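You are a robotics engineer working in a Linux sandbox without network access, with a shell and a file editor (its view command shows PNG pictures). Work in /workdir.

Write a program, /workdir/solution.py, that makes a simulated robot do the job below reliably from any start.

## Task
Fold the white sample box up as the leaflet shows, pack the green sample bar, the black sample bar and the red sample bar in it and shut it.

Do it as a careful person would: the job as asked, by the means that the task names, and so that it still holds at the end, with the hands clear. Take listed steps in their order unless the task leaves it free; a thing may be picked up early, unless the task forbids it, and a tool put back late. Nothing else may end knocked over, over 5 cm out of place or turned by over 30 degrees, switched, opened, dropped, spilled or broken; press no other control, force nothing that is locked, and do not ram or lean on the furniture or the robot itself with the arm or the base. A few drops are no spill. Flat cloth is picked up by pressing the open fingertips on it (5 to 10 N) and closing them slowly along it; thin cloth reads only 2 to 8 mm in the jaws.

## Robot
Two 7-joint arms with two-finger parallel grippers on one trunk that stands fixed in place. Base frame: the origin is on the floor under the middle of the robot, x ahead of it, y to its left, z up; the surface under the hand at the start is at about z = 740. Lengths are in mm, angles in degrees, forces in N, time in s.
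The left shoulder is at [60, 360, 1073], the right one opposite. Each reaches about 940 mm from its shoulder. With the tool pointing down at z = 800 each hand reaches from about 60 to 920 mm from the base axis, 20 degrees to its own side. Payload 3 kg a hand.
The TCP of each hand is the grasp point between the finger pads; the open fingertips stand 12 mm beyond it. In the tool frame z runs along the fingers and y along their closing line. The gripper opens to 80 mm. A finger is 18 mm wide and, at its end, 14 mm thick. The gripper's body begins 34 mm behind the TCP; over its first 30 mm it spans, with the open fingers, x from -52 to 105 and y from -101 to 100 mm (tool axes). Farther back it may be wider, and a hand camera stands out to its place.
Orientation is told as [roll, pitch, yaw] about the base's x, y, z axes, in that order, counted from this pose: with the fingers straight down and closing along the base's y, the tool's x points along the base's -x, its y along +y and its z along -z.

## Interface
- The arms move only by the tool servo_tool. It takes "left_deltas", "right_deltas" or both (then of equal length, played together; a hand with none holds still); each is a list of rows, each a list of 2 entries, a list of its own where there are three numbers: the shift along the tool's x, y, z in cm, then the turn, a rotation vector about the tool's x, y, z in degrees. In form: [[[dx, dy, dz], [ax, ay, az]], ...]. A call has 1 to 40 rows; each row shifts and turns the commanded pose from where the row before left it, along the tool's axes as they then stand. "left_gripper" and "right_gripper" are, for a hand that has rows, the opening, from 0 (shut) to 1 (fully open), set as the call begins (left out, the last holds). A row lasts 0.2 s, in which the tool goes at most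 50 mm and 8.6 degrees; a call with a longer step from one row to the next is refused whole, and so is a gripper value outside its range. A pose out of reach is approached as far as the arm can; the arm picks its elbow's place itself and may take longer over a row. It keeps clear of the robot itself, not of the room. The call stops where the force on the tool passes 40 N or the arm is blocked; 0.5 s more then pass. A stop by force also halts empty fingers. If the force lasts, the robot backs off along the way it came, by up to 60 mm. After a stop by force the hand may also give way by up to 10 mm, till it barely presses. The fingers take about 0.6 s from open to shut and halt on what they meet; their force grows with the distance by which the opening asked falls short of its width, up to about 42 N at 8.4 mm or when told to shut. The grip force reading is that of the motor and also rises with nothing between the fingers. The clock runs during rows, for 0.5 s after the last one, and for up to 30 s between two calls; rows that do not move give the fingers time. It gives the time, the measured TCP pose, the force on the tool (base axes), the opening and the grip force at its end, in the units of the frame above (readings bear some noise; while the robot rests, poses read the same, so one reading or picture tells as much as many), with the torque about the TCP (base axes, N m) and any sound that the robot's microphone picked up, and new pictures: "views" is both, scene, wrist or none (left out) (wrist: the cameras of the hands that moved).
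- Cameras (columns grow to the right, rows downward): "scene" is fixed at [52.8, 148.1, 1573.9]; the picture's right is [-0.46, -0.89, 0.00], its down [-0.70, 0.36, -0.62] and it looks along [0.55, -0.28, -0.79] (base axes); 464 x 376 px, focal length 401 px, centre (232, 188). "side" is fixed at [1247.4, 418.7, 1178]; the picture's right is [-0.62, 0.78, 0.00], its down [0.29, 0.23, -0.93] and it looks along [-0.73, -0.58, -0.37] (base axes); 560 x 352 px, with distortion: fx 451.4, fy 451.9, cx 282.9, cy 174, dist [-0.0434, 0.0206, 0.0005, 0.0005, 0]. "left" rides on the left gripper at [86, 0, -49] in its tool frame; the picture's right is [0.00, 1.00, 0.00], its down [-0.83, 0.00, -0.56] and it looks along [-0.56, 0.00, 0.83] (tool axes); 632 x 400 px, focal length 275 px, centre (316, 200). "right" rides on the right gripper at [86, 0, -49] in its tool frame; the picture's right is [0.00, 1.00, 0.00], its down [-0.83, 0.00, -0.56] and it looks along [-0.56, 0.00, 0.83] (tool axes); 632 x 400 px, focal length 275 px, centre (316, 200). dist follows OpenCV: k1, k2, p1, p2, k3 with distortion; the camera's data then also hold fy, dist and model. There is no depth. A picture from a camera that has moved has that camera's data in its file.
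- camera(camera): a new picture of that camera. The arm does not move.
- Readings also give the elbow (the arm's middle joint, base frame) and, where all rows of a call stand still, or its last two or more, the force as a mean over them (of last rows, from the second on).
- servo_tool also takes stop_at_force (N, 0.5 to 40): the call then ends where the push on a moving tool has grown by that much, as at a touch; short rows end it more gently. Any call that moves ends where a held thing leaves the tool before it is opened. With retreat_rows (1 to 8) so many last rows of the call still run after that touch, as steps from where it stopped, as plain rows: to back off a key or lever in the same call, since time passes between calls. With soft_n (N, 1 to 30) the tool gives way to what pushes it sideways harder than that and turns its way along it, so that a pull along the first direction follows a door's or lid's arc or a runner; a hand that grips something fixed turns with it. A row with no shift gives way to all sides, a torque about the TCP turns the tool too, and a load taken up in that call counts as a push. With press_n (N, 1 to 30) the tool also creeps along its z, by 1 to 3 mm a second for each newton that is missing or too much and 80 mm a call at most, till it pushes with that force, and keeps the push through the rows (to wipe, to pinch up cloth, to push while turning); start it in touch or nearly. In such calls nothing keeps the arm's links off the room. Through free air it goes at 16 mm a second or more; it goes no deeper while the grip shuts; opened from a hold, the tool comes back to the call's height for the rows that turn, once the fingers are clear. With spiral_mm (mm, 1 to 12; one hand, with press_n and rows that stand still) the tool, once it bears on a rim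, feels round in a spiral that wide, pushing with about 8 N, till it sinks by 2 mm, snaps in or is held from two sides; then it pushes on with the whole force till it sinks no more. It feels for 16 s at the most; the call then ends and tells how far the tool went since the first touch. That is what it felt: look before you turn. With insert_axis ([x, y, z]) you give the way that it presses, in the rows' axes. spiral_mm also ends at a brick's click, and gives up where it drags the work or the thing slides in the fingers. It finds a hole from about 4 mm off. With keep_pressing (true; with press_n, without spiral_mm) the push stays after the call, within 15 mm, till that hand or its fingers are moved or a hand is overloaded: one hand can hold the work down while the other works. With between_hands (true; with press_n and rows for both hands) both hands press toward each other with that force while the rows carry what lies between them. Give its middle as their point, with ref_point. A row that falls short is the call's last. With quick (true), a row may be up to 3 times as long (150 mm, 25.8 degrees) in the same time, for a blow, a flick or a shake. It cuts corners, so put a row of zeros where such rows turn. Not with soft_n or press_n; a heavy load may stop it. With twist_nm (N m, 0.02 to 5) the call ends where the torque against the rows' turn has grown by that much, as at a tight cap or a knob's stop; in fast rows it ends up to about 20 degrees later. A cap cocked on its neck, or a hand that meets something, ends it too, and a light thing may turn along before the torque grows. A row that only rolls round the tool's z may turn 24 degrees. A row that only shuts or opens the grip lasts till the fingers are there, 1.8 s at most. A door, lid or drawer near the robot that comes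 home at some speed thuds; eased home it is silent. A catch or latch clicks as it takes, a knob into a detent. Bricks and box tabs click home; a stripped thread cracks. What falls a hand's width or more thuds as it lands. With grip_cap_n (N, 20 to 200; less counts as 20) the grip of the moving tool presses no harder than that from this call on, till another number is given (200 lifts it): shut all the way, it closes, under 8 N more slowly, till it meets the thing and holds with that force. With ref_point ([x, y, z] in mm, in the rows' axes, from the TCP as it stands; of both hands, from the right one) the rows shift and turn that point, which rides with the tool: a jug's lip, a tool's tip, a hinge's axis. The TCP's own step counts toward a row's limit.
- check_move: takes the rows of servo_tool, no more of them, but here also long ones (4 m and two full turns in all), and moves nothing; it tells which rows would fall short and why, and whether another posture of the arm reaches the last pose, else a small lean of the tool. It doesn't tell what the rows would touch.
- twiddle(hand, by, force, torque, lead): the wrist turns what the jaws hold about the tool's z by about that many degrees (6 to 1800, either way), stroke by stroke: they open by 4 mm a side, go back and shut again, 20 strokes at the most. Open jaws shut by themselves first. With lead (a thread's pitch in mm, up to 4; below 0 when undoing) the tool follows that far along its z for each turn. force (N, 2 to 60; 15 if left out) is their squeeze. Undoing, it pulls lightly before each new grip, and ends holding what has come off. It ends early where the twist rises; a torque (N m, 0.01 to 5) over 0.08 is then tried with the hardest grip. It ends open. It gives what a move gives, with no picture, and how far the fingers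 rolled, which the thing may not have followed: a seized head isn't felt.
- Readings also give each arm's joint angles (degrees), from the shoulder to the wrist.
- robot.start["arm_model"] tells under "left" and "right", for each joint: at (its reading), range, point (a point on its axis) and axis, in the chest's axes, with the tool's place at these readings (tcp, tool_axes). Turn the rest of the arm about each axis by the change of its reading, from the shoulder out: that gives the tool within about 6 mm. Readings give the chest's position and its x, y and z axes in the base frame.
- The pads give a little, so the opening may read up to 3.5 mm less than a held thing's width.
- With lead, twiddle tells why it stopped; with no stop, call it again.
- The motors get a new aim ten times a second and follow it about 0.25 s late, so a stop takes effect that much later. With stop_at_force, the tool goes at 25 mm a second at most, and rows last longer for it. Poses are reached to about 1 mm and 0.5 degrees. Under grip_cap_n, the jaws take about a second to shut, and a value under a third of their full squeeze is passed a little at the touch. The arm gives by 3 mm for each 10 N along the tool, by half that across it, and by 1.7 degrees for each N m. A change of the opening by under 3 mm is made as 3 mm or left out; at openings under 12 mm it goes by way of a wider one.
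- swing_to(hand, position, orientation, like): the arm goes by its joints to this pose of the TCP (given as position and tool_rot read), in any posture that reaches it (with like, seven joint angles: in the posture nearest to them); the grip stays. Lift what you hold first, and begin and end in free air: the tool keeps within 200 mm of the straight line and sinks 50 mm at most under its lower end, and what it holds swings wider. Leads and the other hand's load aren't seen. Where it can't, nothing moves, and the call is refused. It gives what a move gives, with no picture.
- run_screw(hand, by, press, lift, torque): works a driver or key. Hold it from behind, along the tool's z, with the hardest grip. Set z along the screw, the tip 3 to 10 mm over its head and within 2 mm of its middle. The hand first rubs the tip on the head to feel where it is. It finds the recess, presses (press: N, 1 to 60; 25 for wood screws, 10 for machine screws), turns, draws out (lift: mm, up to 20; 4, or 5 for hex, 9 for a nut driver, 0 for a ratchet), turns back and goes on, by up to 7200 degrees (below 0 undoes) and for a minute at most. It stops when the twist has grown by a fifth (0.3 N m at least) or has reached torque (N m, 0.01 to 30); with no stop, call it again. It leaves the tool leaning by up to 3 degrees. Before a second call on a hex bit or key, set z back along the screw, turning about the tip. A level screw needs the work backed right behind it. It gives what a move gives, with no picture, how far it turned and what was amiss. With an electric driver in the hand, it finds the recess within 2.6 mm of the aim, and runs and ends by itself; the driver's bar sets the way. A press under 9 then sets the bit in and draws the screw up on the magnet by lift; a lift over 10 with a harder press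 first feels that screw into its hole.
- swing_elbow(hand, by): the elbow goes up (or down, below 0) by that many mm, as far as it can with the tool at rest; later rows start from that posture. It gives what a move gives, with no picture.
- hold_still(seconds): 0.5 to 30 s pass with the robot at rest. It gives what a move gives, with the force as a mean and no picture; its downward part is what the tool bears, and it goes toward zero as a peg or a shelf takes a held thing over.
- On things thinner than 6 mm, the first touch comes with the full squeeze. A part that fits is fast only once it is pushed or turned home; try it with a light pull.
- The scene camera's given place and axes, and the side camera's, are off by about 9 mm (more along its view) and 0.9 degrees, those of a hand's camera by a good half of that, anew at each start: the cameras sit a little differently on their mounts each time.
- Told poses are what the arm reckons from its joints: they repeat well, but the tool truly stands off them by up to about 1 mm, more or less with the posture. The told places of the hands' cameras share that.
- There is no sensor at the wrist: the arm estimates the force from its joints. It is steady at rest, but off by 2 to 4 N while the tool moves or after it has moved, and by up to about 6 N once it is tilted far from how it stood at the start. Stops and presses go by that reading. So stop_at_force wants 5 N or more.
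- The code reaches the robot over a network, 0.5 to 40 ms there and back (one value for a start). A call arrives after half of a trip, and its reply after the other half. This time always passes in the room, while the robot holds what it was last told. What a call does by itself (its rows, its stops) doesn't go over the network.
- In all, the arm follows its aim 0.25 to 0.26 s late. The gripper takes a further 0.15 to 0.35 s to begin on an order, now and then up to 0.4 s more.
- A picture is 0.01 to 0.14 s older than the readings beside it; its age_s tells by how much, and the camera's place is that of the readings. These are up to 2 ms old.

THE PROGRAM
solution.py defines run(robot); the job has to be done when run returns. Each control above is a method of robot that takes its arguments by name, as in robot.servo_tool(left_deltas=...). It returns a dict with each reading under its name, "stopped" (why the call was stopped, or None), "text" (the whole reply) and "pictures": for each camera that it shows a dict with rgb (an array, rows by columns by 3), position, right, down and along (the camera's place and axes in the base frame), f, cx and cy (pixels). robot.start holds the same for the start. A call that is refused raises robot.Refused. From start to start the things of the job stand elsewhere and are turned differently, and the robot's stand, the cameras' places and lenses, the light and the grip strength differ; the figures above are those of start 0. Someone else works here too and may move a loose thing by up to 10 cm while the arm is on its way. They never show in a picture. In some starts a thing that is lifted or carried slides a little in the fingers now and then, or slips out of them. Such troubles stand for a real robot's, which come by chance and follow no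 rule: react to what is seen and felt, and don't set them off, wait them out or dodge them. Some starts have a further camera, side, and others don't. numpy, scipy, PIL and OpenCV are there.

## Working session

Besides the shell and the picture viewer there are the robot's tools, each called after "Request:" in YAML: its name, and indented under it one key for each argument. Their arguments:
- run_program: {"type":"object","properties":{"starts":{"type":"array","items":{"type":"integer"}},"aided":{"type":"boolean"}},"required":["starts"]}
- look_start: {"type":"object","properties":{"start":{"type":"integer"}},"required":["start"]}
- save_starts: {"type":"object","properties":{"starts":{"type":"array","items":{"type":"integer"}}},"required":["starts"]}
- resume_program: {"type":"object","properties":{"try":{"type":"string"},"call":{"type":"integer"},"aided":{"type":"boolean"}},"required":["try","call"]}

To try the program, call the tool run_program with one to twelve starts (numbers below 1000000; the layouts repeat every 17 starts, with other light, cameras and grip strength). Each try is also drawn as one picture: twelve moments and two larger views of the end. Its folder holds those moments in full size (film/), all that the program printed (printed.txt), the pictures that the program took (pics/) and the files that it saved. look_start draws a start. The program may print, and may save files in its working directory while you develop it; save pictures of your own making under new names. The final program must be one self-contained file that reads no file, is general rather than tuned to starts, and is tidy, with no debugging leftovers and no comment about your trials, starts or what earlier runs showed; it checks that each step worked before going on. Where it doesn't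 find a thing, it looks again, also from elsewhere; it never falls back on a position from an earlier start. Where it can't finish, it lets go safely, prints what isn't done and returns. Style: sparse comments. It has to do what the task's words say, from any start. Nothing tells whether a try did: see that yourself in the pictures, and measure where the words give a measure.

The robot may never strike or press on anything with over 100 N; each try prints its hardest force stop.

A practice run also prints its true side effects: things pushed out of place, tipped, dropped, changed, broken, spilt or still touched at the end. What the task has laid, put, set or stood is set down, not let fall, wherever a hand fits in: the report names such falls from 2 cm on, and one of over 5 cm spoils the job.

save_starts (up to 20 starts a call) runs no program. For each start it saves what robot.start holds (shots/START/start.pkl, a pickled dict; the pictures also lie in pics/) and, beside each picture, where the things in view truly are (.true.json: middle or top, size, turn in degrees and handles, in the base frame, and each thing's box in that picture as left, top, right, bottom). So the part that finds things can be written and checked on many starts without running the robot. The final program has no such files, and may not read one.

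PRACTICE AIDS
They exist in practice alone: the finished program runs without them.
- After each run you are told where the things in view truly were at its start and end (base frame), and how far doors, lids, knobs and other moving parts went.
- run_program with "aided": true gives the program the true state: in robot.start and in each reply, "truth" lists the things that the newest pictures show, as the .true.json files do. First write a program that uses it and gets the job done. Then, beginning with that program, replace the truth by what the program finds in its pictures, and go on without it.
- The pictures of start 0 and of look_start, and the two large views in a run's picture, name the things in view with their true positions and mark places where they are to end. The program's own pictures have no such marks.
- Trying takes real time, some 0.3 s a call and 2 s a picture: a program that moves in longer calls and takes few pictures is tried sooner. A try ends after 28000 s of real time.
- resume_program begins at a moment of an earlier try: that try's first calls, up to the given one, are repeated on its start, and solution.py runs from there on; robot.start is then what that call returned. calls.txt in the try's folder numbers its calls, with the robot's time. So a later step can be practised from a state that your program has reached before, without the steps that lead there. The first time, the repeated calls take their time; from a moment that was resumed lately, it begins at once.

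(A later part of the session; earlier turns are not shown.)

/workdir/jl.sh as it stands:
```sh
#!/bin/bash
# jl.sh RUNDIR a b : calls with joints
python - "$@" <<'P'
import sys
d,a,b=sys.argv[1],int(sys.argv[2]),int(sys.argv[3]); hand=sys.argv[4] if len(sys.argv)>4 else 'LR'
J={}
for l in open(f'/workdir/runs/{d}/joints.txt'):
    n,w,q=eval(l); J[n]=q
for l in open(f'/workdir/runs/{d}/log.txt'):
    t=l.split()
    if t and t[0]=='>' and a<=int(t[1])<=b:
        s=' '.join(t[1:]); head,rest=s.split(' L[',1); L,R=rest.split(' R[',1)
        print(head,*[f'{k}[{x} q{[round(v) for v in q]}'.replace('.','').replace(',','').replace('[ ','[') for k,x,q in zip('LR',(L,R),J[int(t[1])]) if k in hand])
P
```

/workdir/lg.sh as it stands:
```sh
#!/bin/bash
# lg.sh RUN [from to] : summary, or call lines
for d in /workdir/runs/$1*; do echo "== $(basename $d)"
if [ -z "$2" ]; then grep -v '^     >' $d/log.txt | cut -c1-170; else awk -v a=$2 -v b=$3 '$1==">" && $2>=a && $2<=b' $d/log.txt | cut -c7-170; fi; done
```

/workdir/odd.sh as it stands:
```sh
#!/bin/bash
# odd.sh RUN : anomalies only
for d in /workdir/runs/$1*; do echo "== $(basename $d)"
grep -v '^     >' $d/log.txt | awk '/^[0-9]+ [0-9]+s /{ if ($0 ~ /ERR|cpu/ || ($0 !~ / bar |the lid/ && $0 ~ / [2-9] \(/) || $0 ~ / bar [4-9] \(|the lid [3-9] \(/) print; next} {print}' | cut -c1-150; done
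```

Request:
run_program:
  starts: [0,4,5,10,11,14]
  aided: true

```text
start 0: the program ran to its end; ended at 914 s after 389 calls; force stops 1, the hardest at 40 N; side effects: none; picture: runs/063_start0/film.png
truly, at the start (base frame, mm): white sample box middle [585.0, -111.0, 741.0], turned 81.0 degrees; green sample bar middle [807.0, 24.0, 749.0], turned -118.0 degrees; white sample box inside top [584.0, -111.0, 743.0], turned 81.0 degrees; black sample bar middle [825.0, -121.0, 749.0], turned -166.0 degrees; red sample bar middle [829.0, -229.0, 749.0], turned -4.0 degrees; sample box leaflet middle [538.0, -405.0, 873.0], turned -177.0 degrees; white sample box left back ear middle [470.0, -212.0, 741.0], turned to 0.0 degrees (shut 90.0, open 0.0); white sample box left side middle [567.0, -228.0, 741.0], turned to 0.0 degrees (shut 90.0, open 0.0); white sample box left lid wing middle [377.0, -187.0, 741.0], turned to 0.0 degrees (shut 90.0, open 0.0); white sample box right side middle [604.0, 6.0, 741.0], turned to 0.0 degrees (shut 90.0, open 0.0); white sample box right back ear middle [507.0, 21.0, 741.0], turned to 0.0 degrees (shut 90.0, open 0.0); white sample box right front ear middle [703.0, -10.0, 741.0], turned to -0.0 degrees (shut 90.0, open 0.0); white sample box left front ear middle [666.0, -243.0, 741.0], turned to -0.0 degrees (shut 90.0, open 0.0); white sample box back wall middle [488.0, -95.0, 741.0], turned to -0.0 degrees (shut 90.0, open 0.0); white sample box lid middle [396.0, -81.0, 741.0], turned to 0.0 degrees (shut 90.0, open 0.0); white sample box right lid wing middle [411.0, 26.0, 741.0], turned to 0.0 degrees (shut 90.0, open 0.0)
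truly, at the end (base frame, mm): white sample box middle [548.0, 5.0, 741.0], turned 91.0 degrees; green sample bar middle [545.0, 67.0, 752.0], turned -89.0 degrees; white sample box inside top [546.0, 5.0, 743.0], turned 91.0 degrees; black sample bar middle [545.0, -56.0, 752.0], turned -89.0 degrees; red sample bar middle [545.0, 7.0, 752.0], turned 91.0 degrees; white sample box wall top middle [622.0, 7.0, 785.0], turned to 80.0 degrees (shut 90.0, open 0.0); white sample box left lid wing middle [547.0, -87.0, 765.0], turned to 87.4 degrees (shut 90.0, open 0.0); white sample box left side middle [550.0, -91.0, 763.0], turned to 89.4 degrees (shut 90.0, open 0.0); white sample box right lid wing middle [544.0, 98.0, 765.0], turned to 87.4 degrees (shut 90.0, open 0.0); white sample box right side middle [546.0, 102.0, 763.0], turned to 89.4 degrees (shut 90.0, open 0.0); white sample box lid middle [543.0, 5.0, 781.0], turned to 92.1 degrees (shut 90.0, open 0.0); white sample box inner wall middle [618.0, 7.0, 765.0], turned to 98.9 degrees (shut 90.0, open 0.0); white sample box left back ear middle [476.0, -68.0, 763.0], turned to 90.2 degrees (shut 90.0, open 0.0); white sample box front wall middle [625.0, 7.0, 763.0], turned to 89.4 degrees (shut 90.0, open 0.0); white sample box lid flap middle [611.0, 6.0, 761.0], turned to 98.9 degrees (shut 90.0, open 0.0); white sample box right back ear middle [474.0, 77.0, 763.0], turned to 91.3 degrees (shut 90.0, open 0.0)
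truly, parts that move: white sample box left back ear turns from 90 (shut) to 0 (open) degrees: 0 at the start, 0 to 153.8 on the way, 90.2 at the end; white sample box left side turns from 90 (shut) to 0 (open) degrees: 0 at the start, 0 to 133.8 on the way, 89.4 at the end; white sample box left lid wing turns from 90 (shut) to 0 (open) degrees: 0 at the start, 0 to 89.4 on the way, 87.4 at the end; white sample box right side turns from 90 (shut) to 0 (open) degrees: 0 at the start, -1.3 to 134.3 on the way, 89.4 at the end; white sample box right back ear turns from 90 (shut) to 0 (open) degrees: 0 at the start, -0.3 to 156.9 on the way, 91.3 at the end; white sample box right front ear turns from 90 (shut) to 0 (open) degrees: -0 at the start, -0.3 to 137.9 on the way, 89.5 at the end; white sample box left front ear turns from 90 (shut) to 0 (open) degrees: -0 at the start, -0 to 139.6 on the way, 89.5 at the end; white sample box back wall turns from 90 (shut) to 0 (open) degrees: -0 at the start, -0.7 to 90.7 on the way, 90.5 at the end
DONE 914

start 4: the program ran to its end; ended at 818 s after 325 calls; force stops 4, the hardest at 51 N; side effects: none; picture: runs/063_start4/film.png
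truly, at the start (base frame, mm): white sample box middle [609.0, -185.0, 741.0], turned 126.0 degrees; green sample bar middle [834.0, -71.0, 749.0], turned -156.0 degrees; white sample box inside top [608.0, -186.0, 743.0], turned 126.0 degrees; black sample bar middle [893.0, -207.0, 749.0], turned 179.0 degrees; red sample bar middle [830.0, -381.0, 749.0], turned 98.0 degrees; white sample box lid flap middle [382.0, -348.0, 741.0], turned to 0.0 degrees (shut 90.0, open 0.0); white sample box left lid wing middle [515.0, -386.0, 741.0], turned to 0.0 degrees (shut 90.0, open 0.0); white sample box lid middle [454.0, -296.0, 741.0], turned to 0.0 degrees (shut 90.0, open 0.0); white sample box right front ear middle [622.0, -30.0, 741.0], turned to -0.0 degrees (shut 90.0, open 0.0); white sample box right side middle [540.0, -89.0, 741.0], turned to 0.0 degrees (shut 90.0, open 0.0); sample box leaflet middle [623.0, -567.0, 873.0], turned -176.0 degrees; white sample box left back ear middle [599.0, -337.0, 741.0], turned to 0.0 degrees (shut 90.0, open 0.0); white sample box right back ear middle [461.0, -146.0, 741.0], turned to 0.0 degrees (shut 90.0, open 0.0); white sample box back wall middle [529.0, -242.0, 741.0], turned to -0.0 degrees (shut 90.0, open 0.0); white sample box right lid wing middle [388.0, -210.0, 741.0], turned to 0.0 degrees (shut 90.0, open 0.0); white sample box front wall middle [689.0, -127.0, 741.0], turned to -0.0 degrees (shut 90.0, open 0.0)
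truly, at the end (base frame, mm): white sample box middle [419.0, -97.0, 742.0], turned 93.0 degrees; green sample bar middle [834.0, -71.0, 749.0], turned -156.0 degrees; white sample box inside top [417.0, -97.0, 743.0], turned 93.0 degrees; black sample bar middle [893.0, -207.0, 749.0], turned 179.0 degrees; red sample bar middle [830.0, -381.0, 749.0], turned 98.0 degrees; white sample box inner wall middle [504.0, -92.0, 791.0], turned to 61.6 degrees (shut 90.0, open 0.0); white sample box right front ear middle [489.0, -18.0, 768.0], turned to 87.6 degrees (shut 90.0, open 0.0); white sample box left front ear middle [501.0, -167.0, 768.0], turned to 81.3 degrees (shut 90.0, open 0.0); white sample box left side middle [425.0, -198.0, 763.0], turned to 78.2 degrees (shut 90.0, open 0.0); white sample box right side middle [413.0, 4.0, 763.0], turned to 77.3 degrees (shut 90.0, open 0.0); white sample box wall top middle [523.0, -91.0, 778.0], turned to 41.8 degrees (shut 90.0, open 0.0); white sample box left back ear middle [346.0, -178.0, 767.0], turned to 80.3 degrees (shut 90.0, open 0.0); white sample box right back ear middle [338.0, -24.0, 768.0], turned to 81.9 degrees (shut 90.0, open 0.0); white sample box front wall middle [510.0, -91.0, 758.0], turned to 49.5 degrees (shut 90.0, open 0.0); white sample box back wall middle [321.0, -102.0, 741.0], turned to -0.0 degrees (shut 90.0, open 0.0)
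truly, parts that move: white sample box lid flap turns from 90 (shut) to 0 (open) degrees: 0 at the start, 0 to 2.8 on the way, 1.4 at the end; white sample box left lid wing turns from 90 (shut) to 0 (open) degrees: 0 at the start, 0 to 0.2 on the way, 0.2 at the end; white sample box lid turns from 90 (shut) to 0 (open) degrees: 0 at the start, -0.7 to 0.9 on the way, 0 at the end; white sample box right front ear turns from 90 (shut) to 0 (open) degrees: -0 at the start, -0 to 159.6 on the way, 87.6 at the end; white sample box right side turns from 90 (shut) to 0 (open) degrees: 0 at the start, -0.6 to 132.5 on the way, 77.3 at the end; white sample box left back ear turns from 90 (shut) to 0 (open) degrees: 0 at the start, 0 to 140.6 on the way, 80.3 at the end; white sample box right back ear turns from 90 (shut) to 0 (open) degrees: 0 at the start, 0 to 142.4 on the way, 81.9 at the end; white sample box back wall turns from 90 (shut) to 0 (open) degrees: -0 at the start, -0.9 to 2.3 on the way, -0 at the end
NOT DONE rolling over the front wall it did not work after several tries

start 5: the program ran to its end; ended at 990 s after 437 calls; force stops 1, the hardest at 51 N; side effects: none; picture: runs/063_start5/film.png
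truly, at the start (base frame, mm): white sample box middle [585.0, -51.0, 741.0], turned 110.0 degrees; green sample bar middle [780.0, 52.0, 749.0], turned -121.0 degrees; white sample box inside top [584.0, -51.0, 743.0], turned 110.0 degrees; black sample bar middle [825.0, -107.0, 749.0], turned -32.0 degrees; red sample bar middle [835.0, -339.0, 749.0], turned 161.0 degrees; sample box leaflet middle [540.0, -414.0, 873.0], turned 173.0 degrees; white sample box right front ear middle [639.0, 94.0, 741.0], turned to -0.0 degrees (shut 90.0, open 0.0); white sample box left back ear middle [534.0, -195.0, 741.0], turned to 0.0 degrees (shut 90.0, open 0.0); white sample box left lid wing middle [440.0, -219.0, 741.0], turned to 0.0 degrees (shut 90.0, open 0.0); white sample box left side middle [626.0, -162.0, 741.0], turned to 0.0 degrees (shut 90.0, open 0.0); white sample box right side middle [545.0, 60.0, 741.0], turned to 0.0 degrees (shut 90.0, open 0.0); white sample box back wall middle [493.0, -85.0, 741.0], turned to -0.0 degrees (shut 90.0, open 0.0); white sample box lid middle [406.0, -117.0, 741.0], turned to 0.0 degrees (shut 90.0, open 0.0); white sample box inner wall middle [724.0, 0.0, 741.0], turned to 0.0 degrees (shut 90.0, open 0.0); white sample box wall top middle [701.0, -9.0, 741.0], turned to -0.0 degrees (shut 90.0, open 0.0); white sample box front wall middle [678.0, -17.0, 741.0], turned to -0.0 degrees (shut 90.0, open 0.0)
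truly, at the end (base frame, mm): green sample bar middle [545.0, 67.0, 752.0], turned -91.0 degrees; white sample box inside top [547.0, 7.0, 743.0], turned 90.0 degrees; black sample bar middle [542.0, -54.0, 752.0], turned 89.0 degrees; red sample bar middle [543.0, 7.0, 752.0], turned -90.0 degrees; white sample box wall top middle [622.0, 6.0, 785.0], turned to 79.5 degrees (shut 90.0, open 0.0); white sample box right lid wing middle [547.0, 99.0, 765.0], turned to 87.4 degrees (shut 90.0, open 0.0); white sample box left lid wing middle [545.0, -86.0, 765.0], turned to 87.4 degrees (shut 90.0, open 0.0); white sample box right side middle [549.0, 103.0, 763.0], turned to 89.4 degrees (shut 90.0, open 0.0); white sample box left side middle [548.0, -90.0, 763.0], turned to 89.5 degrees (shut 90.0, open 0.0); white sample box lid middle [544.0, 7.0, 781.0], turned to 92.2 degrees (shut 90.0, open 0.0); white sample box inner wall middle [618.0, 6.0, 765.0], turned to 99.4 degrees (shut 90.0, open 0.0); white sample box right back ear middle [476.0, 80.0, 763.0], turned to 90.5 degrees (shut 90.0, open 0.0); white sample box front wall middle [625.0, 6.0, 763.0], turned to 89.4 degrees (shut 90.0, open 0.0); white sample box left back ear middle [476.0, -65.0, 763.0], turned to 92.2 degrees (shut 90.0, open 0.0); white sample box lid flap middle [611.0, 6.0, 761.0], turned to 99.9 degrees (shut 90.0, open 0.0); white sample box back wall middle [472.0, 7.0, 763.0], turned to 90.4 degrees (shut 90.0, open 0.0)
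truly, parts that move: white sample box right front ear turns from 90 (shut) to 0 (open) degrees: -0 at the start, -1.4 to 140.5 on the way, 89.5 at the end; white sample box left back ear turns from 90 (shut) to 0 (open) degrees: 0 at the start, 0 to 158.2 on the way, 92.2 at the end; white sample box left lid wing turns from 90 (shut) to 0 (open) degrees: 0 at the start, 0 to 89.9 on the way, 87.4 at the end; white sample box left side turns from 90 (shut) to 0 (open) degrees: 0 at the start, 0 to 133.4 on the way, 89.5 at the end; white sample box right side turns from 90 (shut) to 0 (open) degrees: 0 at the start, -0.4 to 135 on the way, 89.4 at the end; white sample box back wall turns from 90 (shut) to 0 (open) degrees: -0 at the start, -0.3 to 90.6 on the way, 90.4 at the end; white sample box lid turns from 90 (shut) to 0 (open) degrees: 0 at the start, -0.6 to 92.2 on the way, 92.2 at the end; white sample box inner wall turns from 90 (shut) to 0 (open) degrees: 0 at the start, 0 to 109.7 on the way, 99.4 at the end
DONE 990

start 10: the program ran to its end; ended at 1163 s after 480 calls; force stops 1, the hardest at 61 N; side effects: none; picture: runs/063_start10/film.png
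truly, at the start (base frame, mm): white sample box middle [576.0, -70.0, 741.0], turned 107.0 degrees; green sample bar middle [777.0, 25.0, 749.0], turned -160.0 degrees; white sample box inside top [575.0, -70.0, 743.0], turned 107.0 degrees; black sample bar middle [774.0, -197.0, 749.0], turned 165.0 degrees; red sample bar middle [851.0, -73.0, 749.0], turned -3.0 degrees; sample box leaflet middle [578.0, -411.0, 873.0], turned -164.0 degrees; white sample box right front ear middle [638.0, 72.0, 741.0], turned to -0.0 degrees (shut 90.0, open 0.0); white sample box right side middle [542.0, 44.0, 741.0], turned to 0.0 degrees (shut 90.0, open 0.0); white sample box left back ear middle [517.0, -211.0, 741.0], turned to 0.0 degrees (shut 90.0, open 0.0); white sample box left lid wing middle [422.0, -229.0, 741.0], turned to 0.0 degrees (shut 90.0, open 0.0); white sample box left side middle [611.0, -183.0, 741.0], turned to 0.0 degrees (shut 90.0, open 0.0); white sample box right back ear middle [449.0, 15.0, 741.0], turned to 0.0 degrees (shut 90.0, open 0.0); white sample box back wall middle [482.0, -98.0, 741.0], turned to -0.0 degrees (shut 90.0, open 0.0); white sample box lid middle [393.0, -125.0, 741.0], turned to 0.0 degrees (shut 90.0, open 0.0); white sample box lid flap middle [309.0, -151.0, 741.0], turned to 0.0 degrees (shut 90.0, open 0.0); white sample box front wall middle [671.0, -41.0, 741.0], turned to -0.0 degrees (shut 90.0, open 0.0)
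truly, at the end (base frame, mm): white sample box middle [547.0, 6.0, 741.0], turned 91.0 degrees; green sample bar middle [542.0, 66.0, 752.0], turned 91.0 degrees; white sample box inside top [545.0, 6.0, 743.0], turned 91.0 degrees; black sample bar middle [544.0, -56.0, 752.0], turned -89.0 degrees; red sample bar middle [546.0, 6.0, 752.0], turned 91.0 degrees; white sample box left lid wing middle [547.0, -87.0, 765.0], turned to 87.4 degrees (shut 90.0, open 0.0); white sample box wall top middle [620.0, 8.0, 785.0], turned to 80.6 degrees (shut 90.0, open 0.0); white sample box left side middle [549.0, -91.0, 763.0], turned to 89.4 degrees (shut 90.0, open 0.0); white sample box right lid wing middle [542.0, 98.0, 765.0], turned to 87.4 degrees (shut 90.0, open 0.0); white sample box right side middle [544.0, 102.0, 763.0], turned to 89.4 degrees (shut 90.0, open 0.0); white sample box lid middle [542.0, 6.0, 781.0], turned to 92.2 degrees (shut 90.0, open 0.0); white sample box inner wall middle [617.0, 8.0, 765.0], turned to 98.3 degrees (shut 90.0, open 0.0); white sample box left back ear middle [476.0, -68.0, 763.0], turned to 91.1 degrees (shut 90.0, open 0.0); white sample box front wall middle [624.0, 8.0, 763.0], turned to 89.4 degrees (shut 90.0, open 0.0); white sample box lid flap middle [610.0, 7.0, 761.0], turned to 100.3 degrees (shut 90.0, open 0.0); white sample box right back ear middle [472.0, 76.0, 763.0], turned to 91.1 degrees (shut 90.0, open 0.0)
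truly, parts that move: white sample box right front ear turns from 90 (shut) to 0 (open) degrees: -0 at the start, -1.8 to 138.5 on the way, 89.5 at the end; white sample box right side turns from 90 (shut) to 0 (open) degrees: 0 at the start, 0 to 135.2 on the way, 89.4 at the end; white sample box left back ear turns from 90 (shut) to 0 (open) degrees: 0 at the start, -1.1 to 156.4 on the way, 91.1 at the end; white sample box left lid wing turns from 90 (shut) to 0 (open) degrees: 0 at the start, 0 to 89.5 on the way, 87.4 at the end; white sample box left side turns from 90 (shut) to 0 (open) degrees: 0 at the start, 0 to 134.8 on the way, 89.4 at the end; white sample box right back ear turns from 90 (shut) to 0 (open) degrees: 0 at the start, -1.7 to 156.6 on the way, 91.1 at the end; white sample box back wall turns from 90 (shut) to 0 (open) degrees: -0 at the start, -0.7 to 90.7 on the way, 90.5 at the end; white sample box lid turns from 90 (shut) to 0 (open) degrees: 0 at the start, -0.8 to 92.3 on the way, 92.2 at the end
DONE 1163

start 11: the program ran to its end; ended at 1150 s after 520 calls; force stops 1, the hardest at 45 N; side effects: none; picture: runs/063_start11/film.png
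truly, at the start (base frame, mm): white sample box middle [624.0, -11.0, 741.0], turned 80.0 degrees; green sample bar middle [858.0, 65.0, 749.0], turned 93.0 degrees; white sample box inside top [622.0, -11.0, 743.0], turned 80.0 degrees; black sample bar middle [825.0, -67.0, 749.0], turned -180.0 degrees; red sample bar middle [863.0, -210.0, 749.0], turned -128.0 degrees; sample box leaflet middle [573.0, -371.0, 873.0], turned -170.0 degrees; white sample box right side middle [645.0, 105.0, 741.0], turned to 0.0 degrees (shut 90.0, open 0.0); white sample box right front ear middle [743.0, 87.0, 741.0], turned to -0.0 degrees (shut 90.0, open 0.0); white sample box right back ear middle [548.0, 122.0, 741.0], turned to 0.0 degrees (shut 90.0, open 0.0); white sample box front wall middle [721.0, -28.0, 741.0], turned to -0.0 degrees (shut 90.0, open 0.0); white sample box back wall middle [527.0, 6.0, 741.0], turned to -0.0 degrees (shut 90.0, open 0.0); white sample box right lid wing middle [452.0, 129.0, 741.0], turned to 0.0 degrees (shut 90.0, open 0.0); white sample box wall top middle [745.0, -33.0, 741.0], turned to -0.0 degrees (shut 90.0, open 0.0); white sample box left side middle [603.0, -128.0, 741.0], turned to 0.0 degrees (shut 90.0, open 0.0); white sample box left front ear middle [702.0, -145.0, 741.0], turned to -0.0 degrees (shut 90.0, open 0.0); white sample box inner wall middle [769.0, -37.0, 741.0], turned to 0.0 degrees (shut 90.0, open 0.0)
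truly, at the end (base frame, mm): white sample box middle [548.0, 59.0, 741.0], turned 89.0 degrees; green sample bar middle [545.0, 119.0, 752.0], turned 89.0 degrees; white sample box inside top [546.0, 59.0, 743.0], turned 89.0 degrees; black sample bar middle [545.0, -3.0, 752.0], turned -89.0 degrees; red sample bar middle [548.0, 59.0, 752.0], turned -91.0 degrees; white sample box wall top middle [621.0, 58.0, 785.0], turned to 80.1 degrees (shut 90.0, open 0.0); white sample box right lid wing middle [546.0, 152.0, 765.0], turned to 87.4 degrees (shut 90.0, open 0.0); white sample box right side middle [549.0, 156.0, 763.0], turned to 89.4 degrees (shut 90.0, open 0.0); white sample box left lid wing middle [544.0, -34.0, 765.0], turned to 87.4 degrees (shut 90.0, open 0.0); white sample box left side middle [547.0, -38.0, 763.0], turned to 89.4 degrees (shut 90.0, open 0.0); white sample box lid middle [543.0, 59.0, 781.0], turned to 92.3 degrees (shut 90.0, open 0.0); white sample box inner wall middle [617.0, 58.0, 765.0], turned to 98.8 degrees (shut 90.0, open 0.0); white sample box right back ear middle [475.0, 132.0, 763.0], turned to 89.9 degrees (shut 90.0, open 0.0); white sample box front wall middle [624.0, 58.0, 763.0], turned to 89.4 degrees (shut 90.0, open 0.0); white sample box left back ear middle [474.0, -13.0, 763.0], turned to 89.9 degrees (shut 90.0, open 0.0); white sample box lid flap middle [610.0, 58.0, 761.0], turned to 100.3 degrees (shut 90.0, open 0.0)
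truly, parts that move: white sample box right side turns from 90 (shut) to 0 (open) degrees: 0 at the start, -1 to 132.2 on the way, 89.4 at the end; white sample box right front ear turns from 90 (shut) to 0 (open) degrees: -0 at the start, -0 to 139.6 on the way, 89.5 at the end; white sample box right back ear turns from 90 (shut) to 0 (open) degrees: 0 at the start, 0 to 154.6 on the way, 89.9 at the end; white sample box front wall turns from 90 (shut) to 0 (open) degrees: -0 at the start, -0.4 to 90.8 on the way, 89.4 at the end; white sample box back wall turns from 90 (shut) to 0 (open) degrees: -0 at the start, -0.7 to 90.6 on the way, 90.4 at the end; white sample box right lid wing turns from 90 (shut) to 0 (open) degrees: 0 at the start, -1.5 to 89.1 on the way, 87.4 at the end; white sample box wall top turns from 90 (shut) to 0 (open) degrees: -0 at the start, -0.1 to 94.7 on the way, 80.1 at the end; white sample box left side turns from 90 (shut) to 0 (open) degrees: 0 at the start, 0 to 131.9 on the way, 89.4 at the end
DONE 1150

start 14: the program ran to its end; ended at 952 s after 407 calls; force stops 0; side effects: none; picture: runs/063_start14/film.png
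truly, at the start (base frame, mm): white sample box middle [582.0, -88.0, 741.0], turned 105.0 degrees; green sample bar middle [807.0, -18.0, 749.0], turned -31.0 degrees; white sample box inside top [581.0, -88.0, 743.0], turned 105.0 degrees; black sample bar middle [840.0, -198.0, 749.0], turned 17.0 degrees; red sample bar middle [763.0, -323.0, 749.0], turned 41.0 degrees; white sample box right front ear middle [648.0, 53.0, 741.0], turned to -0.0 degrees (shut 90.0, open 0.0); white sample box right side middle [552.0, 27.0, 741.0], turned to 0.0 degrees (shut 90.0, open 0.0); sample box leaflet middle [618.0, -511.0, 873.0], turned -177.0 degrees; white sample box left back ear middle [519.0, -227.0, 741.0], turned to 0.0 degrees (shut 90.0, open 0.0); white sample box right back ear middle [457.0, 1.0, 741.0], turned to 0.0 degrees (shut 90.0, open 0.0); white sample box left lid wing middle [424.0, -243.0, 741.0], turned to 0.0 degrees (shut 90.0, open 0.0); white sample box front wall middle [677.0, -62.0, 741.0], turned to -0.0 degrees (shut 90.0, open 0.0); white sample box left side middle [613.0, -202.0, 741.0], turned to 0.0 degrees (shut 90.0, open 0.0); white sample box wall top middle [701.0, -55.0, 741.0], turned to -0.0 degrees (shut 90.0, open 0.0); white sample box inner wall middle [725.0, -49.0, 741.0], turned to 0.0 degrees (shut 90.0, open 0.0); white sample box back wall middle [488.0, -113.0, 741.0], turned to -0.0 degrees (shut 90.0, open 0.0)
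truly, at the end (base frame, mm): white sample box middle [549.0, -44.0, 741.0], turned 91.0 degrees; green sample bar middle [543.0, 17.0, 752.0], turned 91.0 degrees; white sample box inside top [547.0, -44.0, 743.0], turned 91.0 degrees; black sample bar middle [549.0, -104.0, 752.0], turned 91.0 degrees; red sample bar middle [546.0, -43.0, 752.0], turned 91.0 degrees; white sample box wall top middle [622.0, -43.0, 785.0], turned to 80.2 degrees (shut 90.0, open 0.0); white sample box right lid wing middle [545.0, 49.0, 765.0], turned to 87.4 degrees (shut 90.0, open 0.0); white sample box left lid wing middle [547.0, -136.0, 765.0], turned to 87.4 degrees (shut 90.0, open 0.0); white sample box right side middle [547.0, 53.0, 763.0], turned to 89.4 degrees (shut 90.0, open 0.0); white sample box left side middle [550.0, -140.0, 763.0], turned to 89.5 degrees (shut 90.0, open 0.0); white sample box right front ear middle [621.0, 27.0, 763.0], turned to 89.5 degrees (shut 90.0, open 0.0); white sample box left front ear middle [623.0, -112.0, 763.0], turned to 89.5 degrees (shut 90.0, open 0.0); white sample box lid middle [544.0, -44.0, 781.0], turned to 92.3 degrees (shut 90.0, open 0.0); white sample box inner wall middle [618.0, -43.0, 765.0], turned to 98.7 degrees (shut 90.0, open 0.0); white sample box front wall middle [625.0, -43.0, 763.0], turned to 89.4 degrees (shut 90.0, open 0.0); white sample box left back ear middle [477.0, -117.0, 763.0], turned to 92.0 degrees (shut 90.0, open 0.0)
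truly, parts that move: white sample box right front ear turns from 90 (shut) to 0 (open) degrees: -0 at the start, -0 to 142.5 on the way, 89.5 at the end; white sample box right side turns from 90 (shut) to 0 (open) degrees: 0 at the start, -1 to 134 on the way, 89.4 at the end; white sample box left back ear turns from 90 (shut) to 0 (open) degrees: 0 at the start, 0 to 157.1 on the way, 92 at the end; white sample box right back ear turns from 90 (shut) to 0 (open) degrees: 0 at the start, 0 to 153.1 on the way, 90 at the end; white sample box left lid wing turns from 90 (shut) to 0 (open) degrees: 0 at the start, 0 to 89.5 on the way, 87.4 at the end; white sample box front wall turns from 90 (shut) to 0 (open) degrees: -0 at the start, -1.1 to 92.5 on the way, 89.4 at the end; white sample box left side turns from 90 (shut) to 0 (open) degrees: 0 at the start, 0 to 131.8 on the way, 89.5 at the end; white sample box wall top turns from 90 (shut) to 0 (open) degrees: -0 at the start, -0 to 97.6 on the way, 80.2 at the end
DONE 952
```

```bash
cd /workdir; ./odd.sh 063 | grep -v "held thing left"; echo; ./lg.sh 063_start4
```

```text
== 063_start0
   ! 317 stopped in row 4 (right hand): the force on the tool passed its limit 
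      left [ 516.  256. 1083.] [ 14. -14.  -1. 133.  -0.  61. -77.] [-1.  2. -1.] [-2.  2. -2.]
      right [ 818. -122.  772.] [  16.   62.    2.   70.   -3.   34. -178.] [-2. -0. -1.] [ 0. -0.  0.]
375 882s the lid 1 (548,5,1) bw=88 lid=76 w+=87 w-=87 ERR lf-20 w-+9 
389 914s the lid 2 (548,5,1) lid=92 ERR lf-20 w+-11 w--11 
DONE 914
== 063_start10
rolling over the front wall: the double wall is not between the fingers
159 428s the front wall 1 (506,5,3) fw=90 wt=70 iw=108 s+=88 fe+=90 s-=88 fe-=90 ERR wt-64 cpu79
180 496s the front wall 2 (506,4,3) wt=81 iw=98 ERR wt-76 
   ! 252 stopped in row 13 (left hand): the force on the tool passed its limit 
      left [387. 135. 774.] [ 32.  17.   1. 154.  -4.   9.  35.] [-1. -2. -1.] [ 1. -1. -1.]
      right [424. -37. 760.] [  42.   30.   -4.  128.   36.   38. -117.] [-2. -0.  4.] [-1.  0.  1.]
folding up a wing: stopped in row 13 (left hand): the force on the tool passed its limit at 61 N (the readings are from after the stop); the commanded
   ? 256 ['left hand out of reach, approached as far as the arm can: row 1 (row 1: the arm would meet the other arm; short by 4.0 mm and 0.0 degrees)'
278 717s up a wing 2 (586,1,-1) w+=50  
   bar error 326 black [123. 131.   0. -77.] [774.0, -197.0, 749.0] 0
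   bar error 336 black [122. 131.   0. -76.] [774.0, -197.0, 749.0] 0
   bar error 350 black [122. 131.   0. -76.] [774.0, -197.0, 749.0] 0
   bar error 350 red [15. 18.  0. 86.] [851.0, -73.0, 749.0] 0
   bar error 350 black [122. 131.   0. -76.] [774.0, -197.0, 749.0] 0
   bar error 350 red [15. 18.  0. 86.] [851.0, -73.0, 749.0] 0
   bar error 353 black None [774.0, -197.0, 749.0] 0
packing the black bar: the bar is no longer there
   bar error 359 black [-166.  259.    0.   17.] [774.0, -197.0, 749.0] 0
   bar error 362 black None [774.0, -197.0, 749.0] 0
packing the black bar: the bar is no longer there
   bar error 367 black [-166.  261.    0.   20.] [774.0, -197.0, 749.0] 0
   bar error 370 black None [774.0, -197.0, 749.0] 0
packing the black bar: the bar is no longer there
   bar error 378 green None [542.0, 48.0, 752.0] 0
390 968s the black bar 4 (546,8,0)   
   bar error 390 red [ 2. 20.  0. 86.] [851.0, -73.0, 749.0] 0
404 997s the black bar 5 (546,8,0)   
   bar error 404 red [ 4. 20.  0. 88.] [851.0, -73.0, 749.0] 0
   bar error 404 red [ 6. 20.  0. 81.] [851.0, -73.0, 749.0] 0
449 1094s the red bar 4 (546,8,0)   
466 1130s the lid 1 (547,6,1) bw=88 lid=77 w+=87 w-=87 ERR lf-23 w++9 w-+9 
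480 1163s the lid 2 (547,6,1) lid=92 ERR lf-34 w+-10 w--8 
DONE 1163
== 063_start11
folding up the flap: no card under the fingers
   ? 221 ['left hand out of reach, approached as far as the arm can: row 1 (row 1: the arm would meet the other arm; short by 8.0 mm and 0.0 degrees)'
folding up the flap: no card under the fingers
   ? 235 ['left hand out of reach, approached as far as the arm can: row 1 (row 1: the arm would meet the other arm; short by 8.0 mm and 0.0 degrees)'
241 558s up the flap 2 (578,58,-1)   
   ! 260 stopped in row 10 (left hand): the force on the tool passed its limit 
      left [316.  75. 769.] [ 75.  21. -18. 160.  17.  -5.  40.] [-2.  2. -0.] [2. 0. 1.]
      right [419.  13. 759.] [   7.   37.   36.  136.   27.    3. -130.] [ 5. -2.  4.] [-2.  2.  2.]
folding up the flap: stopped in row 10 (left hand): the force on the tool passed its limit at 45 N (the readings are from after the stop); the command
   ? 265 ['left hand out of reach, approached as far as the arm can: row 1 (row 1: the arm would meet the other arm; short by 7.0 mm and 0.0 degrees)'
272 619s up the flap 3 (593,35,-8) lf=22  
283 639s up the flap 3 (575,58,0) lf=38  
   ? 300 ['left hand out of reach, approached as far as the arm can: row 9 (row 9: the arm would meet the other arm; short by 17.0 mm and 0.0 degrees)
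folding up the flap: out of reach
   ? 301 ['left hand out of reach, approached as far as the arm can: row 1 (row 1: the arm would meet the other arm; short by 7.0 mm and 0.0 degrees)'
311 703s up the flap 4 (576,55,-0) lf=99 w-=4  
packing the red bar: the bar has moved
474 1054s the red bar 4 (544,59,-0)   
   bar error 474 red [-8.  3.  0. -0.] [782.0, -152.0, 749.0] 0
487 1081s the red bar 5 (544,59,-0)   
505 1118s the lid 1 (548,59,-1) bw=89 lid=76 w+=87 w-=87 ERR lf-22 w++9 
520 1150s the lid 2 (548,59,-1) lid=92 ERR lf-34 w+-9 
DONE 1150
== 063_start14
   bar error 363 green None [540.0, 17.0, 752.0] 0
   bar error 363 black None [545.0, -104.0, 752.0] 0
393 919s the lid 1 (548,-44,1) bw=87 lid=77 w+=87 w-=87 ERR lf-23 w++9 
407 952s the lid 2 (549,-44,1) lid=92 lf=66 ERR w+-9 w--9 
DONE 952
== 063_start4
   ? 28 ['left hand out of reach, approached as far as the arm can: row 6 (row 6: the arm would meet the other arm; short by 12.0 mm and 1.0 degrees)'
folding up a side: out of reach
101 233s in an ear 0 (501,-95,2)  ERR s--11 fe-+8 
115 276s in an ear 1 (500,-94,1) be-=81 ERR s--9 
   ! 122 stopped in row 29 (right hand): the force on the tool passed its limit
      left [539. -18. 781.] [ 15.  39.  22. 114. -22.  28. -93.] [-1. -0. -1.] [2. 0. 1.]
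      right [ 301. -118.  756.] [  32.   23.   25.  152.   94.   -5. -131.] [-2.  0.  2.] [-1. -2.  0.]
turning in an ear: stopped in row 29 (right hand): the force on the tool passed its limit at 40 N (the readings are from after the stop); the commande
133 318s in an ear 1 (500,-94,0) s+=70 fe+=75 ERR fe+-74 s--10 
146 354s in an ear 2 (500,-95,0) s+=64 fe+=93  
   ! 181 stopped in row 2 (left hand): the force on the tool passed its limit a
      left [569. -73. 797.] [ 34.  43.   7.  98.  -5.  41. -46.] [-2.  1.  7.] [ 0.  1. -0.]
      right [ 400. -218.  862.] [   4.    1.    5.  158. -104.   -2.   62.] [ 0. -0. -0.] [-0.  1.  0.]
rolling over the front wall: stopped in row 2 (left hand): the force on the tool passed its limit at 51 N (the readings are from after the stop); the 
193 483s the front wall 1 (437,-98,2) fw=49 wt=51 lf=-1 s+=77 ERR iw+117 cpu64
   ! 210 stopped in row 1 (left hand): the force on the tool passed its limit a
      left [512. -74. 792.] [ 46.  37.  -2. 110.   2.  31. -45.] [-1.  2.  6.] [ 3.  2. -2.]
      right [ 275. -126.  756.] [ 25.  20.  26. 167.  27. -11. -69.] [ 1. -0.  2.] [-1. -2.  0.]
rolling over the front wall: stopped in row 1 (left hand): the force on the tool passed its limit at 50 N (the readings are from after the stop); the 
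224 573s the front wall 2 (441,-99,2) wt=55  cpu36
   ! 241 stopped in row 2 (left hand): the force on the tool passed its limit a
      left [513. -72. 785.] [ 57.  39. -13. 109.  15.  32. -54.] [-1.  0.  2.] [ 1. -0.  0.]
      right [ 278. -125.  756.] [ 25.  20.  26. 166.  29. -10. -71.] [-0.  2.  1.] [-2. -1. -0.]
rolling over the front wall: stopped in row 2 (left hand): the force on the tool passed its limit at 47 N (the readings are from after the stop); the 
253 640s the front wall 3 (441,-99,2) iw=18  
   ! 265 stopped in row 1 (right hand): the force on the tool changed by as muc
rolling over the front wall: stopped in row 1 (right hand): the force on the tool changed by as much as was asked; the commanded pose now lies on the 
274 686s the front wall 4 (431,-98,3)   
   ! 286 stopped in row 1 (right hand): the force on the tool changed by as muc
rolling over the front wall: stopped in row 1 (right hand): the force on the tool changed by as much as was asked; the commanded pose now lies on the 
295 731s the front wall 5 (420,-97,4)   
   ! 311 stopped in row 3 (left hand): the force on the tool changed by as much
rolling over the front wall: stopped in row 3 (left hand): the force on the tool changed by as much as was asked; the commanded pose now lies on the r
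324 795s the front wall 6 (419,-97,3) wt=42 iw=62 fe+=88 ERR wt+46 iw-50 fe++9 cpu30
NOT DONE rolling over the front wall it did not work after several tries
== 063_start5
   ! 240 stopped in row 13 (left hand): the force on the tool passed its limit 
      left [379. 135. 774.] [ 32.  17.   2. 155.  -9.   9.  41.] [ 0. -0.  2.] [ 0. -1. -1.]
      right [420. -40. 759.] [  37.   30.    1.  129.   32.   37. -115.] [-2.  0. -2.] [-0.  0.  1.]
folding up a wing: stopped in row 13 (left hand): the force on the tool passed its limit at 51 N (the readings are from after the stop); the commanded
   ? 244 ['left hand out of reach, approached as far as the arm can: row 2 (row 2: the arm would meet the other arm; short by 20.0 mm and 0.0 degrees)
267 617s up a wing 2 (582,4,0) w+=50  
packing the black bar: no bar under the finger
   ! 424 stopped in row 2 (left hand): the force on the tool changed by as much
437 990s the lid 2 (549,7,-0) lid=92 ERR lf-35 
DONE 990

== 063_start4
16 22s survey 0 (609,-185,36)   
27 43s up a side 0 (512,-105,8) lf=4  
   ? 28 ['left hand out of reach, approached as far as the arm can: row 6 (row 6: the arm would meet the other arm; short by 12.0 mm and 1.0 degrees)']
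folding up a side: out of reach
31 50s up a side 0 (512,-105,8)   
40 66s up a side 0 (503,-96,2)   
59 113s up a side 1 (504,-98,2) s+=77  
79 166s up a side 1 (505,-97,2) s-=78  
93 212s in an ear 1 (505,-100,4) be+=82  
101 233s in an ear 0 (501,-95,2)  ERR s--11 fe-+8 
115 276s in an ear 1 (500,-94,1) be-=81 ERR s--9 
   ! 122 stopped in row 29 (right hand): the force on the tool passed its limit
      left [539. -18. 781.] [ 15.  39.  22. 114. -22.  28. -93.] [-1. -0. -1.] [2. 0. 1.]
      right [ 301. -118.  756.] [  32.   23.   25.  152.   94.   -5. -131.] [-2.  0.  2.] [-1. -2.  0.]
turning in an ear: stopped in row 29 (right hand): the force on the tool passed its limit at 40 N (the readings are from after the stop); the commanded pose is now the me
133 318s in an ear 1 (500,-94,0) s+=70 fe+=75 ERR fe+-74 s--10 
146 354s in an ear 2 (500,-95,0) s+=64 fe+=93  
158 398s in an ear 1 (501,-95,1) fe-=81  
   ! 181 stopped in row 2 (left hand): the force on the tool passed its limit a
      left [569. -73. 797.] [ 34.  43.   7.  98.  -5.  41. -46.] [-2.  1.  7.] [ 0.  1. -0.]
      right [ 400. -218.  862.] [   4.    1.    5.  158. -104.   -2.   62.] [ 0. -0. -0.] [-0.  1.  0.]
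rolling over the front wall: stopped in row 2 (left hand): the force on the tool passed its limit at 51 N (the readings are from after the stop); the commanded pose is no
193 483s the front wall 1 (437,-98,2) fw=49 wt=51 lf=-1 s+=77 ERR iw+117 cpu64
   ! 210 stopped in row 1 (left hand): the force on the tool passed its limit a
      left [512. -74. 792.] [ 46.  37.  -2. 110.   2.  31. -45.] [-1.  2.  6.] [ 3.  2. -2.]
      right [ 275. -126.  756.] [ 25.  20.  26. 167.  27. -11. -69.] [ 1. -0.  2.] [-1. -2.  0.]
rolling over the front wall: stopped in row 1 (left hand): the force on the tool passed its limit at 50 N (the readings are from after the stop); the commanded pose is no
224 573s the front wall 2 (441,-99,2) wt=55  cpu36
   ! 241 stopped in row 2 (left hand): the force on the tool passed its limit a
      left [513. -72. 785.] [ 57.  39. -13. 109.  15.  32. -54.] [-1.  0.  2.] [ 1. -0.  0.]
      right [ 278. -125.  756.] [ 25.  20.  26. 166.  29. -10. -71.] [-0.  2.  1.] [-2. -1. -0.]
rolling over the front wall: stopped in row 2 (left hand): the force on the tool passed its limit at 47 N (the readings are from after the stop); the commanded pose is no
253 640s the front wall 3 (441,-99,2) iw=18  
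   ! 264 stopped in row 4 (left hand): the held thing left the tool; the comman
   ! 265 stopped in row 1 (right hand): the force on the tool changed by as muc
rolling over the front wall: stopped in row 1 (right hand): the force on the tool changed by as much as was asked; the commanded pose now lies on the row's line, as far a
274 686s the front wall 4 (431,-98,3)   
   ! 285 stopped in row 4 (left hand): the held thing left the tool; the comman
   ! 286 stopped in row 1 (right hand): the force on the tool changed by as muc
rolling over the front wall: stopped in row 1 (right hand): the force on the tool changed by as much as was asked; the commanded pose now lies on the row's line, as far a
295 731s the front wall 5 (420,-97,4)   
   ! 311 stopped in row 3 (left hand): the force on the tool changed by as much
rolling over the front wall: stopped in row 3 (left hand): the force on the tool changed by as much as was asked; the commanded pose now lies on the row's line, as far al
324 795s the front wall 6 (419,-97,3) wt=42 iw=62 fe+=88 ERR wt+46 iw-50 fe++9 cpu30
NOT DONE rolling over the front wall it did not work after several tries
```

```bash
cd /workdir && ls runs/063_start10/pics | grep -E "scene|side" | grep png; ls runs/063_start5/pics | grep -E "scene|side" | grep png;  ls runs/063_start4/pics | grep -E "scene|side" | grep png; ls runs/063_start11/pics | grep -E "scene|side" | grep png; cat sh.py; cat t6.py | head -40; cat geo.py | head -60
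```

```text
000_scene.png
000_side.png
294_scene.png
295_side.png
000_scene.png
000_side.png
280_scene.png
281_side.png
000_scene.png
000_side.png
154_scene.png
155_side.png
219_scene.png
220_side.png
251_scene.png
252_side.png
283_scene.png
284_side.png
000_scene.png
000_side.png
305_scene.png
306_side.png
"python sh.py out cols file... : sheet of pictures (wrist pictures cut to 290 rows)"
import sys,cv2,numpy as np
out,cols,*fs=sys.argv[1:]; cols=int(cols); ims=[]
for f in fs:
    im=cv2.imread(f if f.startswith('/') else '/workdir/runs/'+f)
    if im.shape[1]==632: im=im[:290]
    ims.append(im)
H=max(i.shape[0] for i in ims); W=max(i.shape[1] for i in ims)
ims=[np.pad(i,((0,H-i.shape[0]),(0,W-i.shape[1]),(0,0))) for i in ims]; ims+=[ims[0]*0]*(-len(ims)%cols)
cv2.imwrite('/workdir/v/'+out+'.png',np.vstack([np.hstack(ims[i:i+cols]) for i in range(0,len(ims),cols)]))
import numpy as np,geo,arm
G={}; exec(''.join(open(f'src/{f}.py').read() for f in ('a_base','b_eyes','c_job')),G); globals().update({k:v for k,v in G.items() if k[0]!='_'})
for lv,rv,lean,tilt in ((15,-66,30,0),(25,-70,30,0),(25,-70,38,0),(25,-70,30,15),(25,-70,30,-15),(25,-70,38,-15),(25,-70,38,15)):
    o=[]
    for y in (-92,58):
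        b=Frame(505,y); L=b.pose((73.5,lv,6),ry(-10)@sideways(1)); R=b.pose((64,rv,50),ry(tilt)@sideways(-1,lean))
        ql,e1=arm.nominal('left',*L); qr,e2=arm.nominal('right',*R)
        o+=[[(round(a[0]),*a[1:]) for a in sorted(arm.armarm(ql,qr))[:2]],round(geo.handhand(L,70,R,0)[0]),qr.round()[[3,4,5]].tolist()]
    print(lv,rv,lean,tilt,o)
import numpy as np
from scipy.spatial.transform import Rotation as Rot
def boxes(g):
    h=g/2
    B={'body':[-22,22,-102,102,-112,-34],'block':[-52,-22,-17,17,-90,-46],'cam':[75,113,-15,15,-85,-45],'strut':[22,80,-6,6,-100,-65],
       'l7':[-45,45,-45,45,-250,-112],'nub':[-45,30,-92,-40,-160,-118]}
    for s in (1,-1):
        y=sorted((s*h,s*(h+14))); B['tip%d'%s]=[-9,9,*y,-6,12]
        y=sorted((s*(h+4),s*(h+20))); B['mid%d'%s]=[-10,10,*y,-14,-6]
        y=sorted((s*(h+8),s*(h+26))); B['shank%d'%s]=[-10.5,10.5,*y,-34,-14]
    return B
def pts(bx,st=7):
    ax=[np.linspace(bx[2*i],bx[2*i+1],max(2,int((bx[2*i+1]-bx[2*i])/st)+1)) for i in range(3)]
    G=np.stack(np.meshgrid(*ax,indexing='ij'),-1); m=np.zeros(G.shape[:3],bool)
    m[0]=m[-1]=True; m[:,0]=m[:,-1]=True; m[:,:,0]=m[:,:,-1]=True
    return G[m]
def sdf(P,bx):
    bx=np.array(bx,float); c=(bx[::2]+bx[1::2])/2; e=(bx[1::2]-bx[::2])/2
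    q=np.abs(P-c)-e
_c={}
def cloud(g):
    g=round(g)
    if g not in _c: _c[g]={k:pts(v) for k,v in boxes(g).items()}
    return _c[g]
def handhand(a,ga,b,gb):
    best=(999,'')
    if np.linalg.norm(a[0]-b[0])>450: return best
    Bb=boxes(gb)
    for k,P in cloud(ga).items():
        Q=((P@a[1].T+a[0])-b[0])@b[1]
        for j,bx in Bb.items():
            d=sdf(Q,bx).min()
            if d<best[0]: best=(round(d),k+'-'+j)
    return best
def R_(ax,a): return Rot.from_euler(ax,a,degrees=True).as_matrix()
def panels(A):
    "name -> (origin, rotation, local box); local x away from hinge, z = inside face normal"
    out={}; I=np.eye(3); g=lambda k:A.get(k,0)
    def child(o,R,at,heading,ang): return o+R@np.array(at,float),R@R_('z',heading)@R_('y',-ang)
    o=np.array([0,0,1.5]); out['base']=(o,I,[-76.5,76.5,-96.5,96.5,-1.5,1.5])
    for s,n in ((1,'r'),(-1,'l')):
        so,sR=child(o,I,(0,96.5*s,0),90*s,g(n+'s')); out[n+'s']=(so,sR,[0,43.5,-74,74,-1.5,1.5])
        for f,m,ln in ((1,'fe',55),(-1,'be',50)):
            eo,eR=child(so,sR,(22.5,-s*f*74,0),-s*f*90,g(n+m)); out[n+m]=(eo,eR,[0,ln,-19.5,19.5,-1.5,1.5])
    fo,fR=child(o,I,(76.5,0,0),0,g('fw')); out['fw']=(fo,fR,[0,43.5,-96.5,96.5,-1.5,1.5])
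    to,tR=child(fo,fR,(43.5,0,0),0,g('wt')); out['wt']=(to,tR,[0,6.5,-94,94,-1.5,1.5])
    io,iR=child(to,tR,(6.5,0,0),0,g('iw')); out['iw']=(io,iR,[0,44,-93,93,-1.5,1.5])
    bo,bR=child(o,I,(-76.5,0,0),180,g('bw')); out['bw']=(bo,bR,[0,43.5,-96.5,96.5,-1.5,1.5])
    lo,lR=child(bo,bR,(43.5,0,0),0,g('lid')); out['lid']=(lo,lR,[0,142,-92,92,-1.5,1.5])
    out['lf']=(*child(lo,lR,(142,0,0),0,g('lf')),[0,36,-85,85,-1.5,1.5])
    for s,n in ((1,'r'),(-1,'l')): out[n+'lw']=(*child(lo,lR,(70,-92*s,0),-90*s,g(n+'lw')),[0,35.5,-55,55,-1.5,1.5])
    return out
def handcard(p,R,g,A,foot=-275,skip=('tip','mid','shank')):
    best=(999,''); env=(999,'')
    Pn=panels(A)
    for k,P in cloud(g).items():
        Q=P@R.T+p
        d=((Q[:,1]-foot+Q[:,2]*.466)*.906)[Q[:,2]<275]
        if len(d) and d.min()<env[0]: env=(round(d.min()),k+'-leaflet')
```

```bash
cd /workdir && python sh.py a 2 063_start10/pics/294_scene.png 063_start10/pics/295_side.png 063_start4/pics/154_scene.png 063_start4/pics/155_side.png 063_start4/pics/219_scene.png 063_start4/pics/220_side.png; ./jl.sh 063_start10 244 258 | cut -c1-200; ./jl.sh 063_start0 218 240 | grep -E "fold_over|lift_edge" | tail -8 | cut -c1-200
```

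```text
244 hold_down L[-205 146 95] F[-1 -2 1] g0 q[28 2 4 159 0 20 30] R[-167 -42 7] F[-6 -3 24] g0 q[42 30 -4 128 36 38 -117]
245 lift_edge L[-205 146 45] F[-2 -2 0] g0 q[29 12 3 157 -3 11 32] R[-167 -42 7] F[-7 -3 25] g0 q[42 30 -4 128 36 38 -117]
246 lift_edge L[-205 146 4] F[-2 -2 2] g0 q[30 21 1 155 -4 4 33] R[-167 -42 7] F[-7 -3 25] g0 q[42 30 -4 128 36 38 -117]
247 lift_edge L[-205 146 -1] F[-1 -2 3] g0 q[30 22 1 155 -4 4 33] R[-167 -42 7] F[-6 -3 24] g0 q[42 30 -4 128 36 38 -117]
248 lift_edge L[-206 146 -0] F[-2 -1 0] g0 q[30 22 1 155 -4 4 33] R[-166 -42 7] F[-6 -3 24] g0 q[42 30 -4 128 36 38 -117]
249 lift_edge L[-205 139 -0] F[-2 2 -1] g0 q[31 22 1 154 -4 4 34] R[-166 -42 7] F[-6 -3 24] g0 q[42 30 -4 128 36 38 -117]
250 lift_edge L[-205 139 -0] F[-1 7 -0] g0 q[32 22 0 154 -4 4 34] R[-166 -42 7] F[-6 -3 24] g0 q[42 30 -4 128 36 38 -117]
251 lift_edge L[-205 138 -0] F[-2 11 1] g0 q[32 22 0 154 -4 4 34] R[-166 -42 7] F[-6 -3 24] g0 q[42 30 -4 128 36 38 -117]
254 fold_over L[-205 126 22] F[-1 -2 -1] g0 q[32 17 1 154 -4 9 35] R[-166 -43 9] F[-2 -0 4] g0 q[42 30 -4 128 36 38 -117]
255 let_go L[-205 126 73] F[1 -1 -1] g0 q[31 7 3 156 -2 17 34] R[-166 -43 9] F[-3 -1 5] g0 q[42 30 -4 128 36 38 -117]
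256 let_go L[-205 126 90] F[-0 -0 -1] g0 q[31 4 3 156 -1 20 34] R[-166 -43 9] F[-2 -1 5] g0 q[42 30 -4 128 36 38 -117]
257 let_go L[-205 126 90] F[-1 0 -1] g0 q[31 4 3 156 -1 20 34] R[-148 -50 53] F[-0 -1 -1] g0 q[41 24 -6 128 32 44 -114]
258 let_go L[-205 126 90] F[-1 0 -1] g0 q[31 4 3 156 -1 20 34] R[-148 -50 198] F[0 -1 -0] g0 q[41 7 -7 128 23 60 -104]
233 lift_edge L[-206 146 45] F[1 2 -0] g0 q[28 11 4 158 -3 10 32] R[-168 -43 6] F[-8 -3 21] g0 q[38 30 1 130 34 36 -114]
234 lift_edge L[-206 147 5] F[-1 1 -0] g0 q[30 20 2 156 -5 4 33] R[-168 -43 6] F[-7 -4 20] g0 q[38 30 1 130 34 36 -114]
235 lift_edge L[-206 146 0] F[-1 1 0] g0 q[30 21 1 156 -5 3 33] R[-168 -43 6] F[-7 -4 20] g0 q[38 30 1 130 34 36 -114]
236 lift_edge L[-206 146 0] F[1 1 -0] g0 q[30 21 1 156 -5 3 33] R[-168 -43 6] F[-7 -4 20] g0 q[38 30 1 130 34 36 -114]
237 lift_edge L[-206 140 0] F[2 5 -0] g0 q[31 21 1 155 -4 3 34] R[-168 -43 6] F[-7 -4 20] g0 q[38 30 1 130 34 36 -114]
238 lift_edge L[-206 140 -0] F[2 12 1] g0 q[31 21 1 155 -4 4 34] R[-168 -43 6] F[-6 -6 20] g0 q[38 30 1 130 34 36 -114]
239 fold_over L[-206 102 29] F[-1 4 4] g0 q[34 17 3 153 -3 10 38] R[-167 -44 6] F[-5 -9 21] g0 q[39 30 0 130 35 37 -115]
240 fold_over L[-206 148 98] F[-1 1 -1] g0 q[26 0 6 160 1 20 29] R[-167 -44 6] F[-4 -9 20] g0 q[39 30 0 130 35 37 -115]
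```

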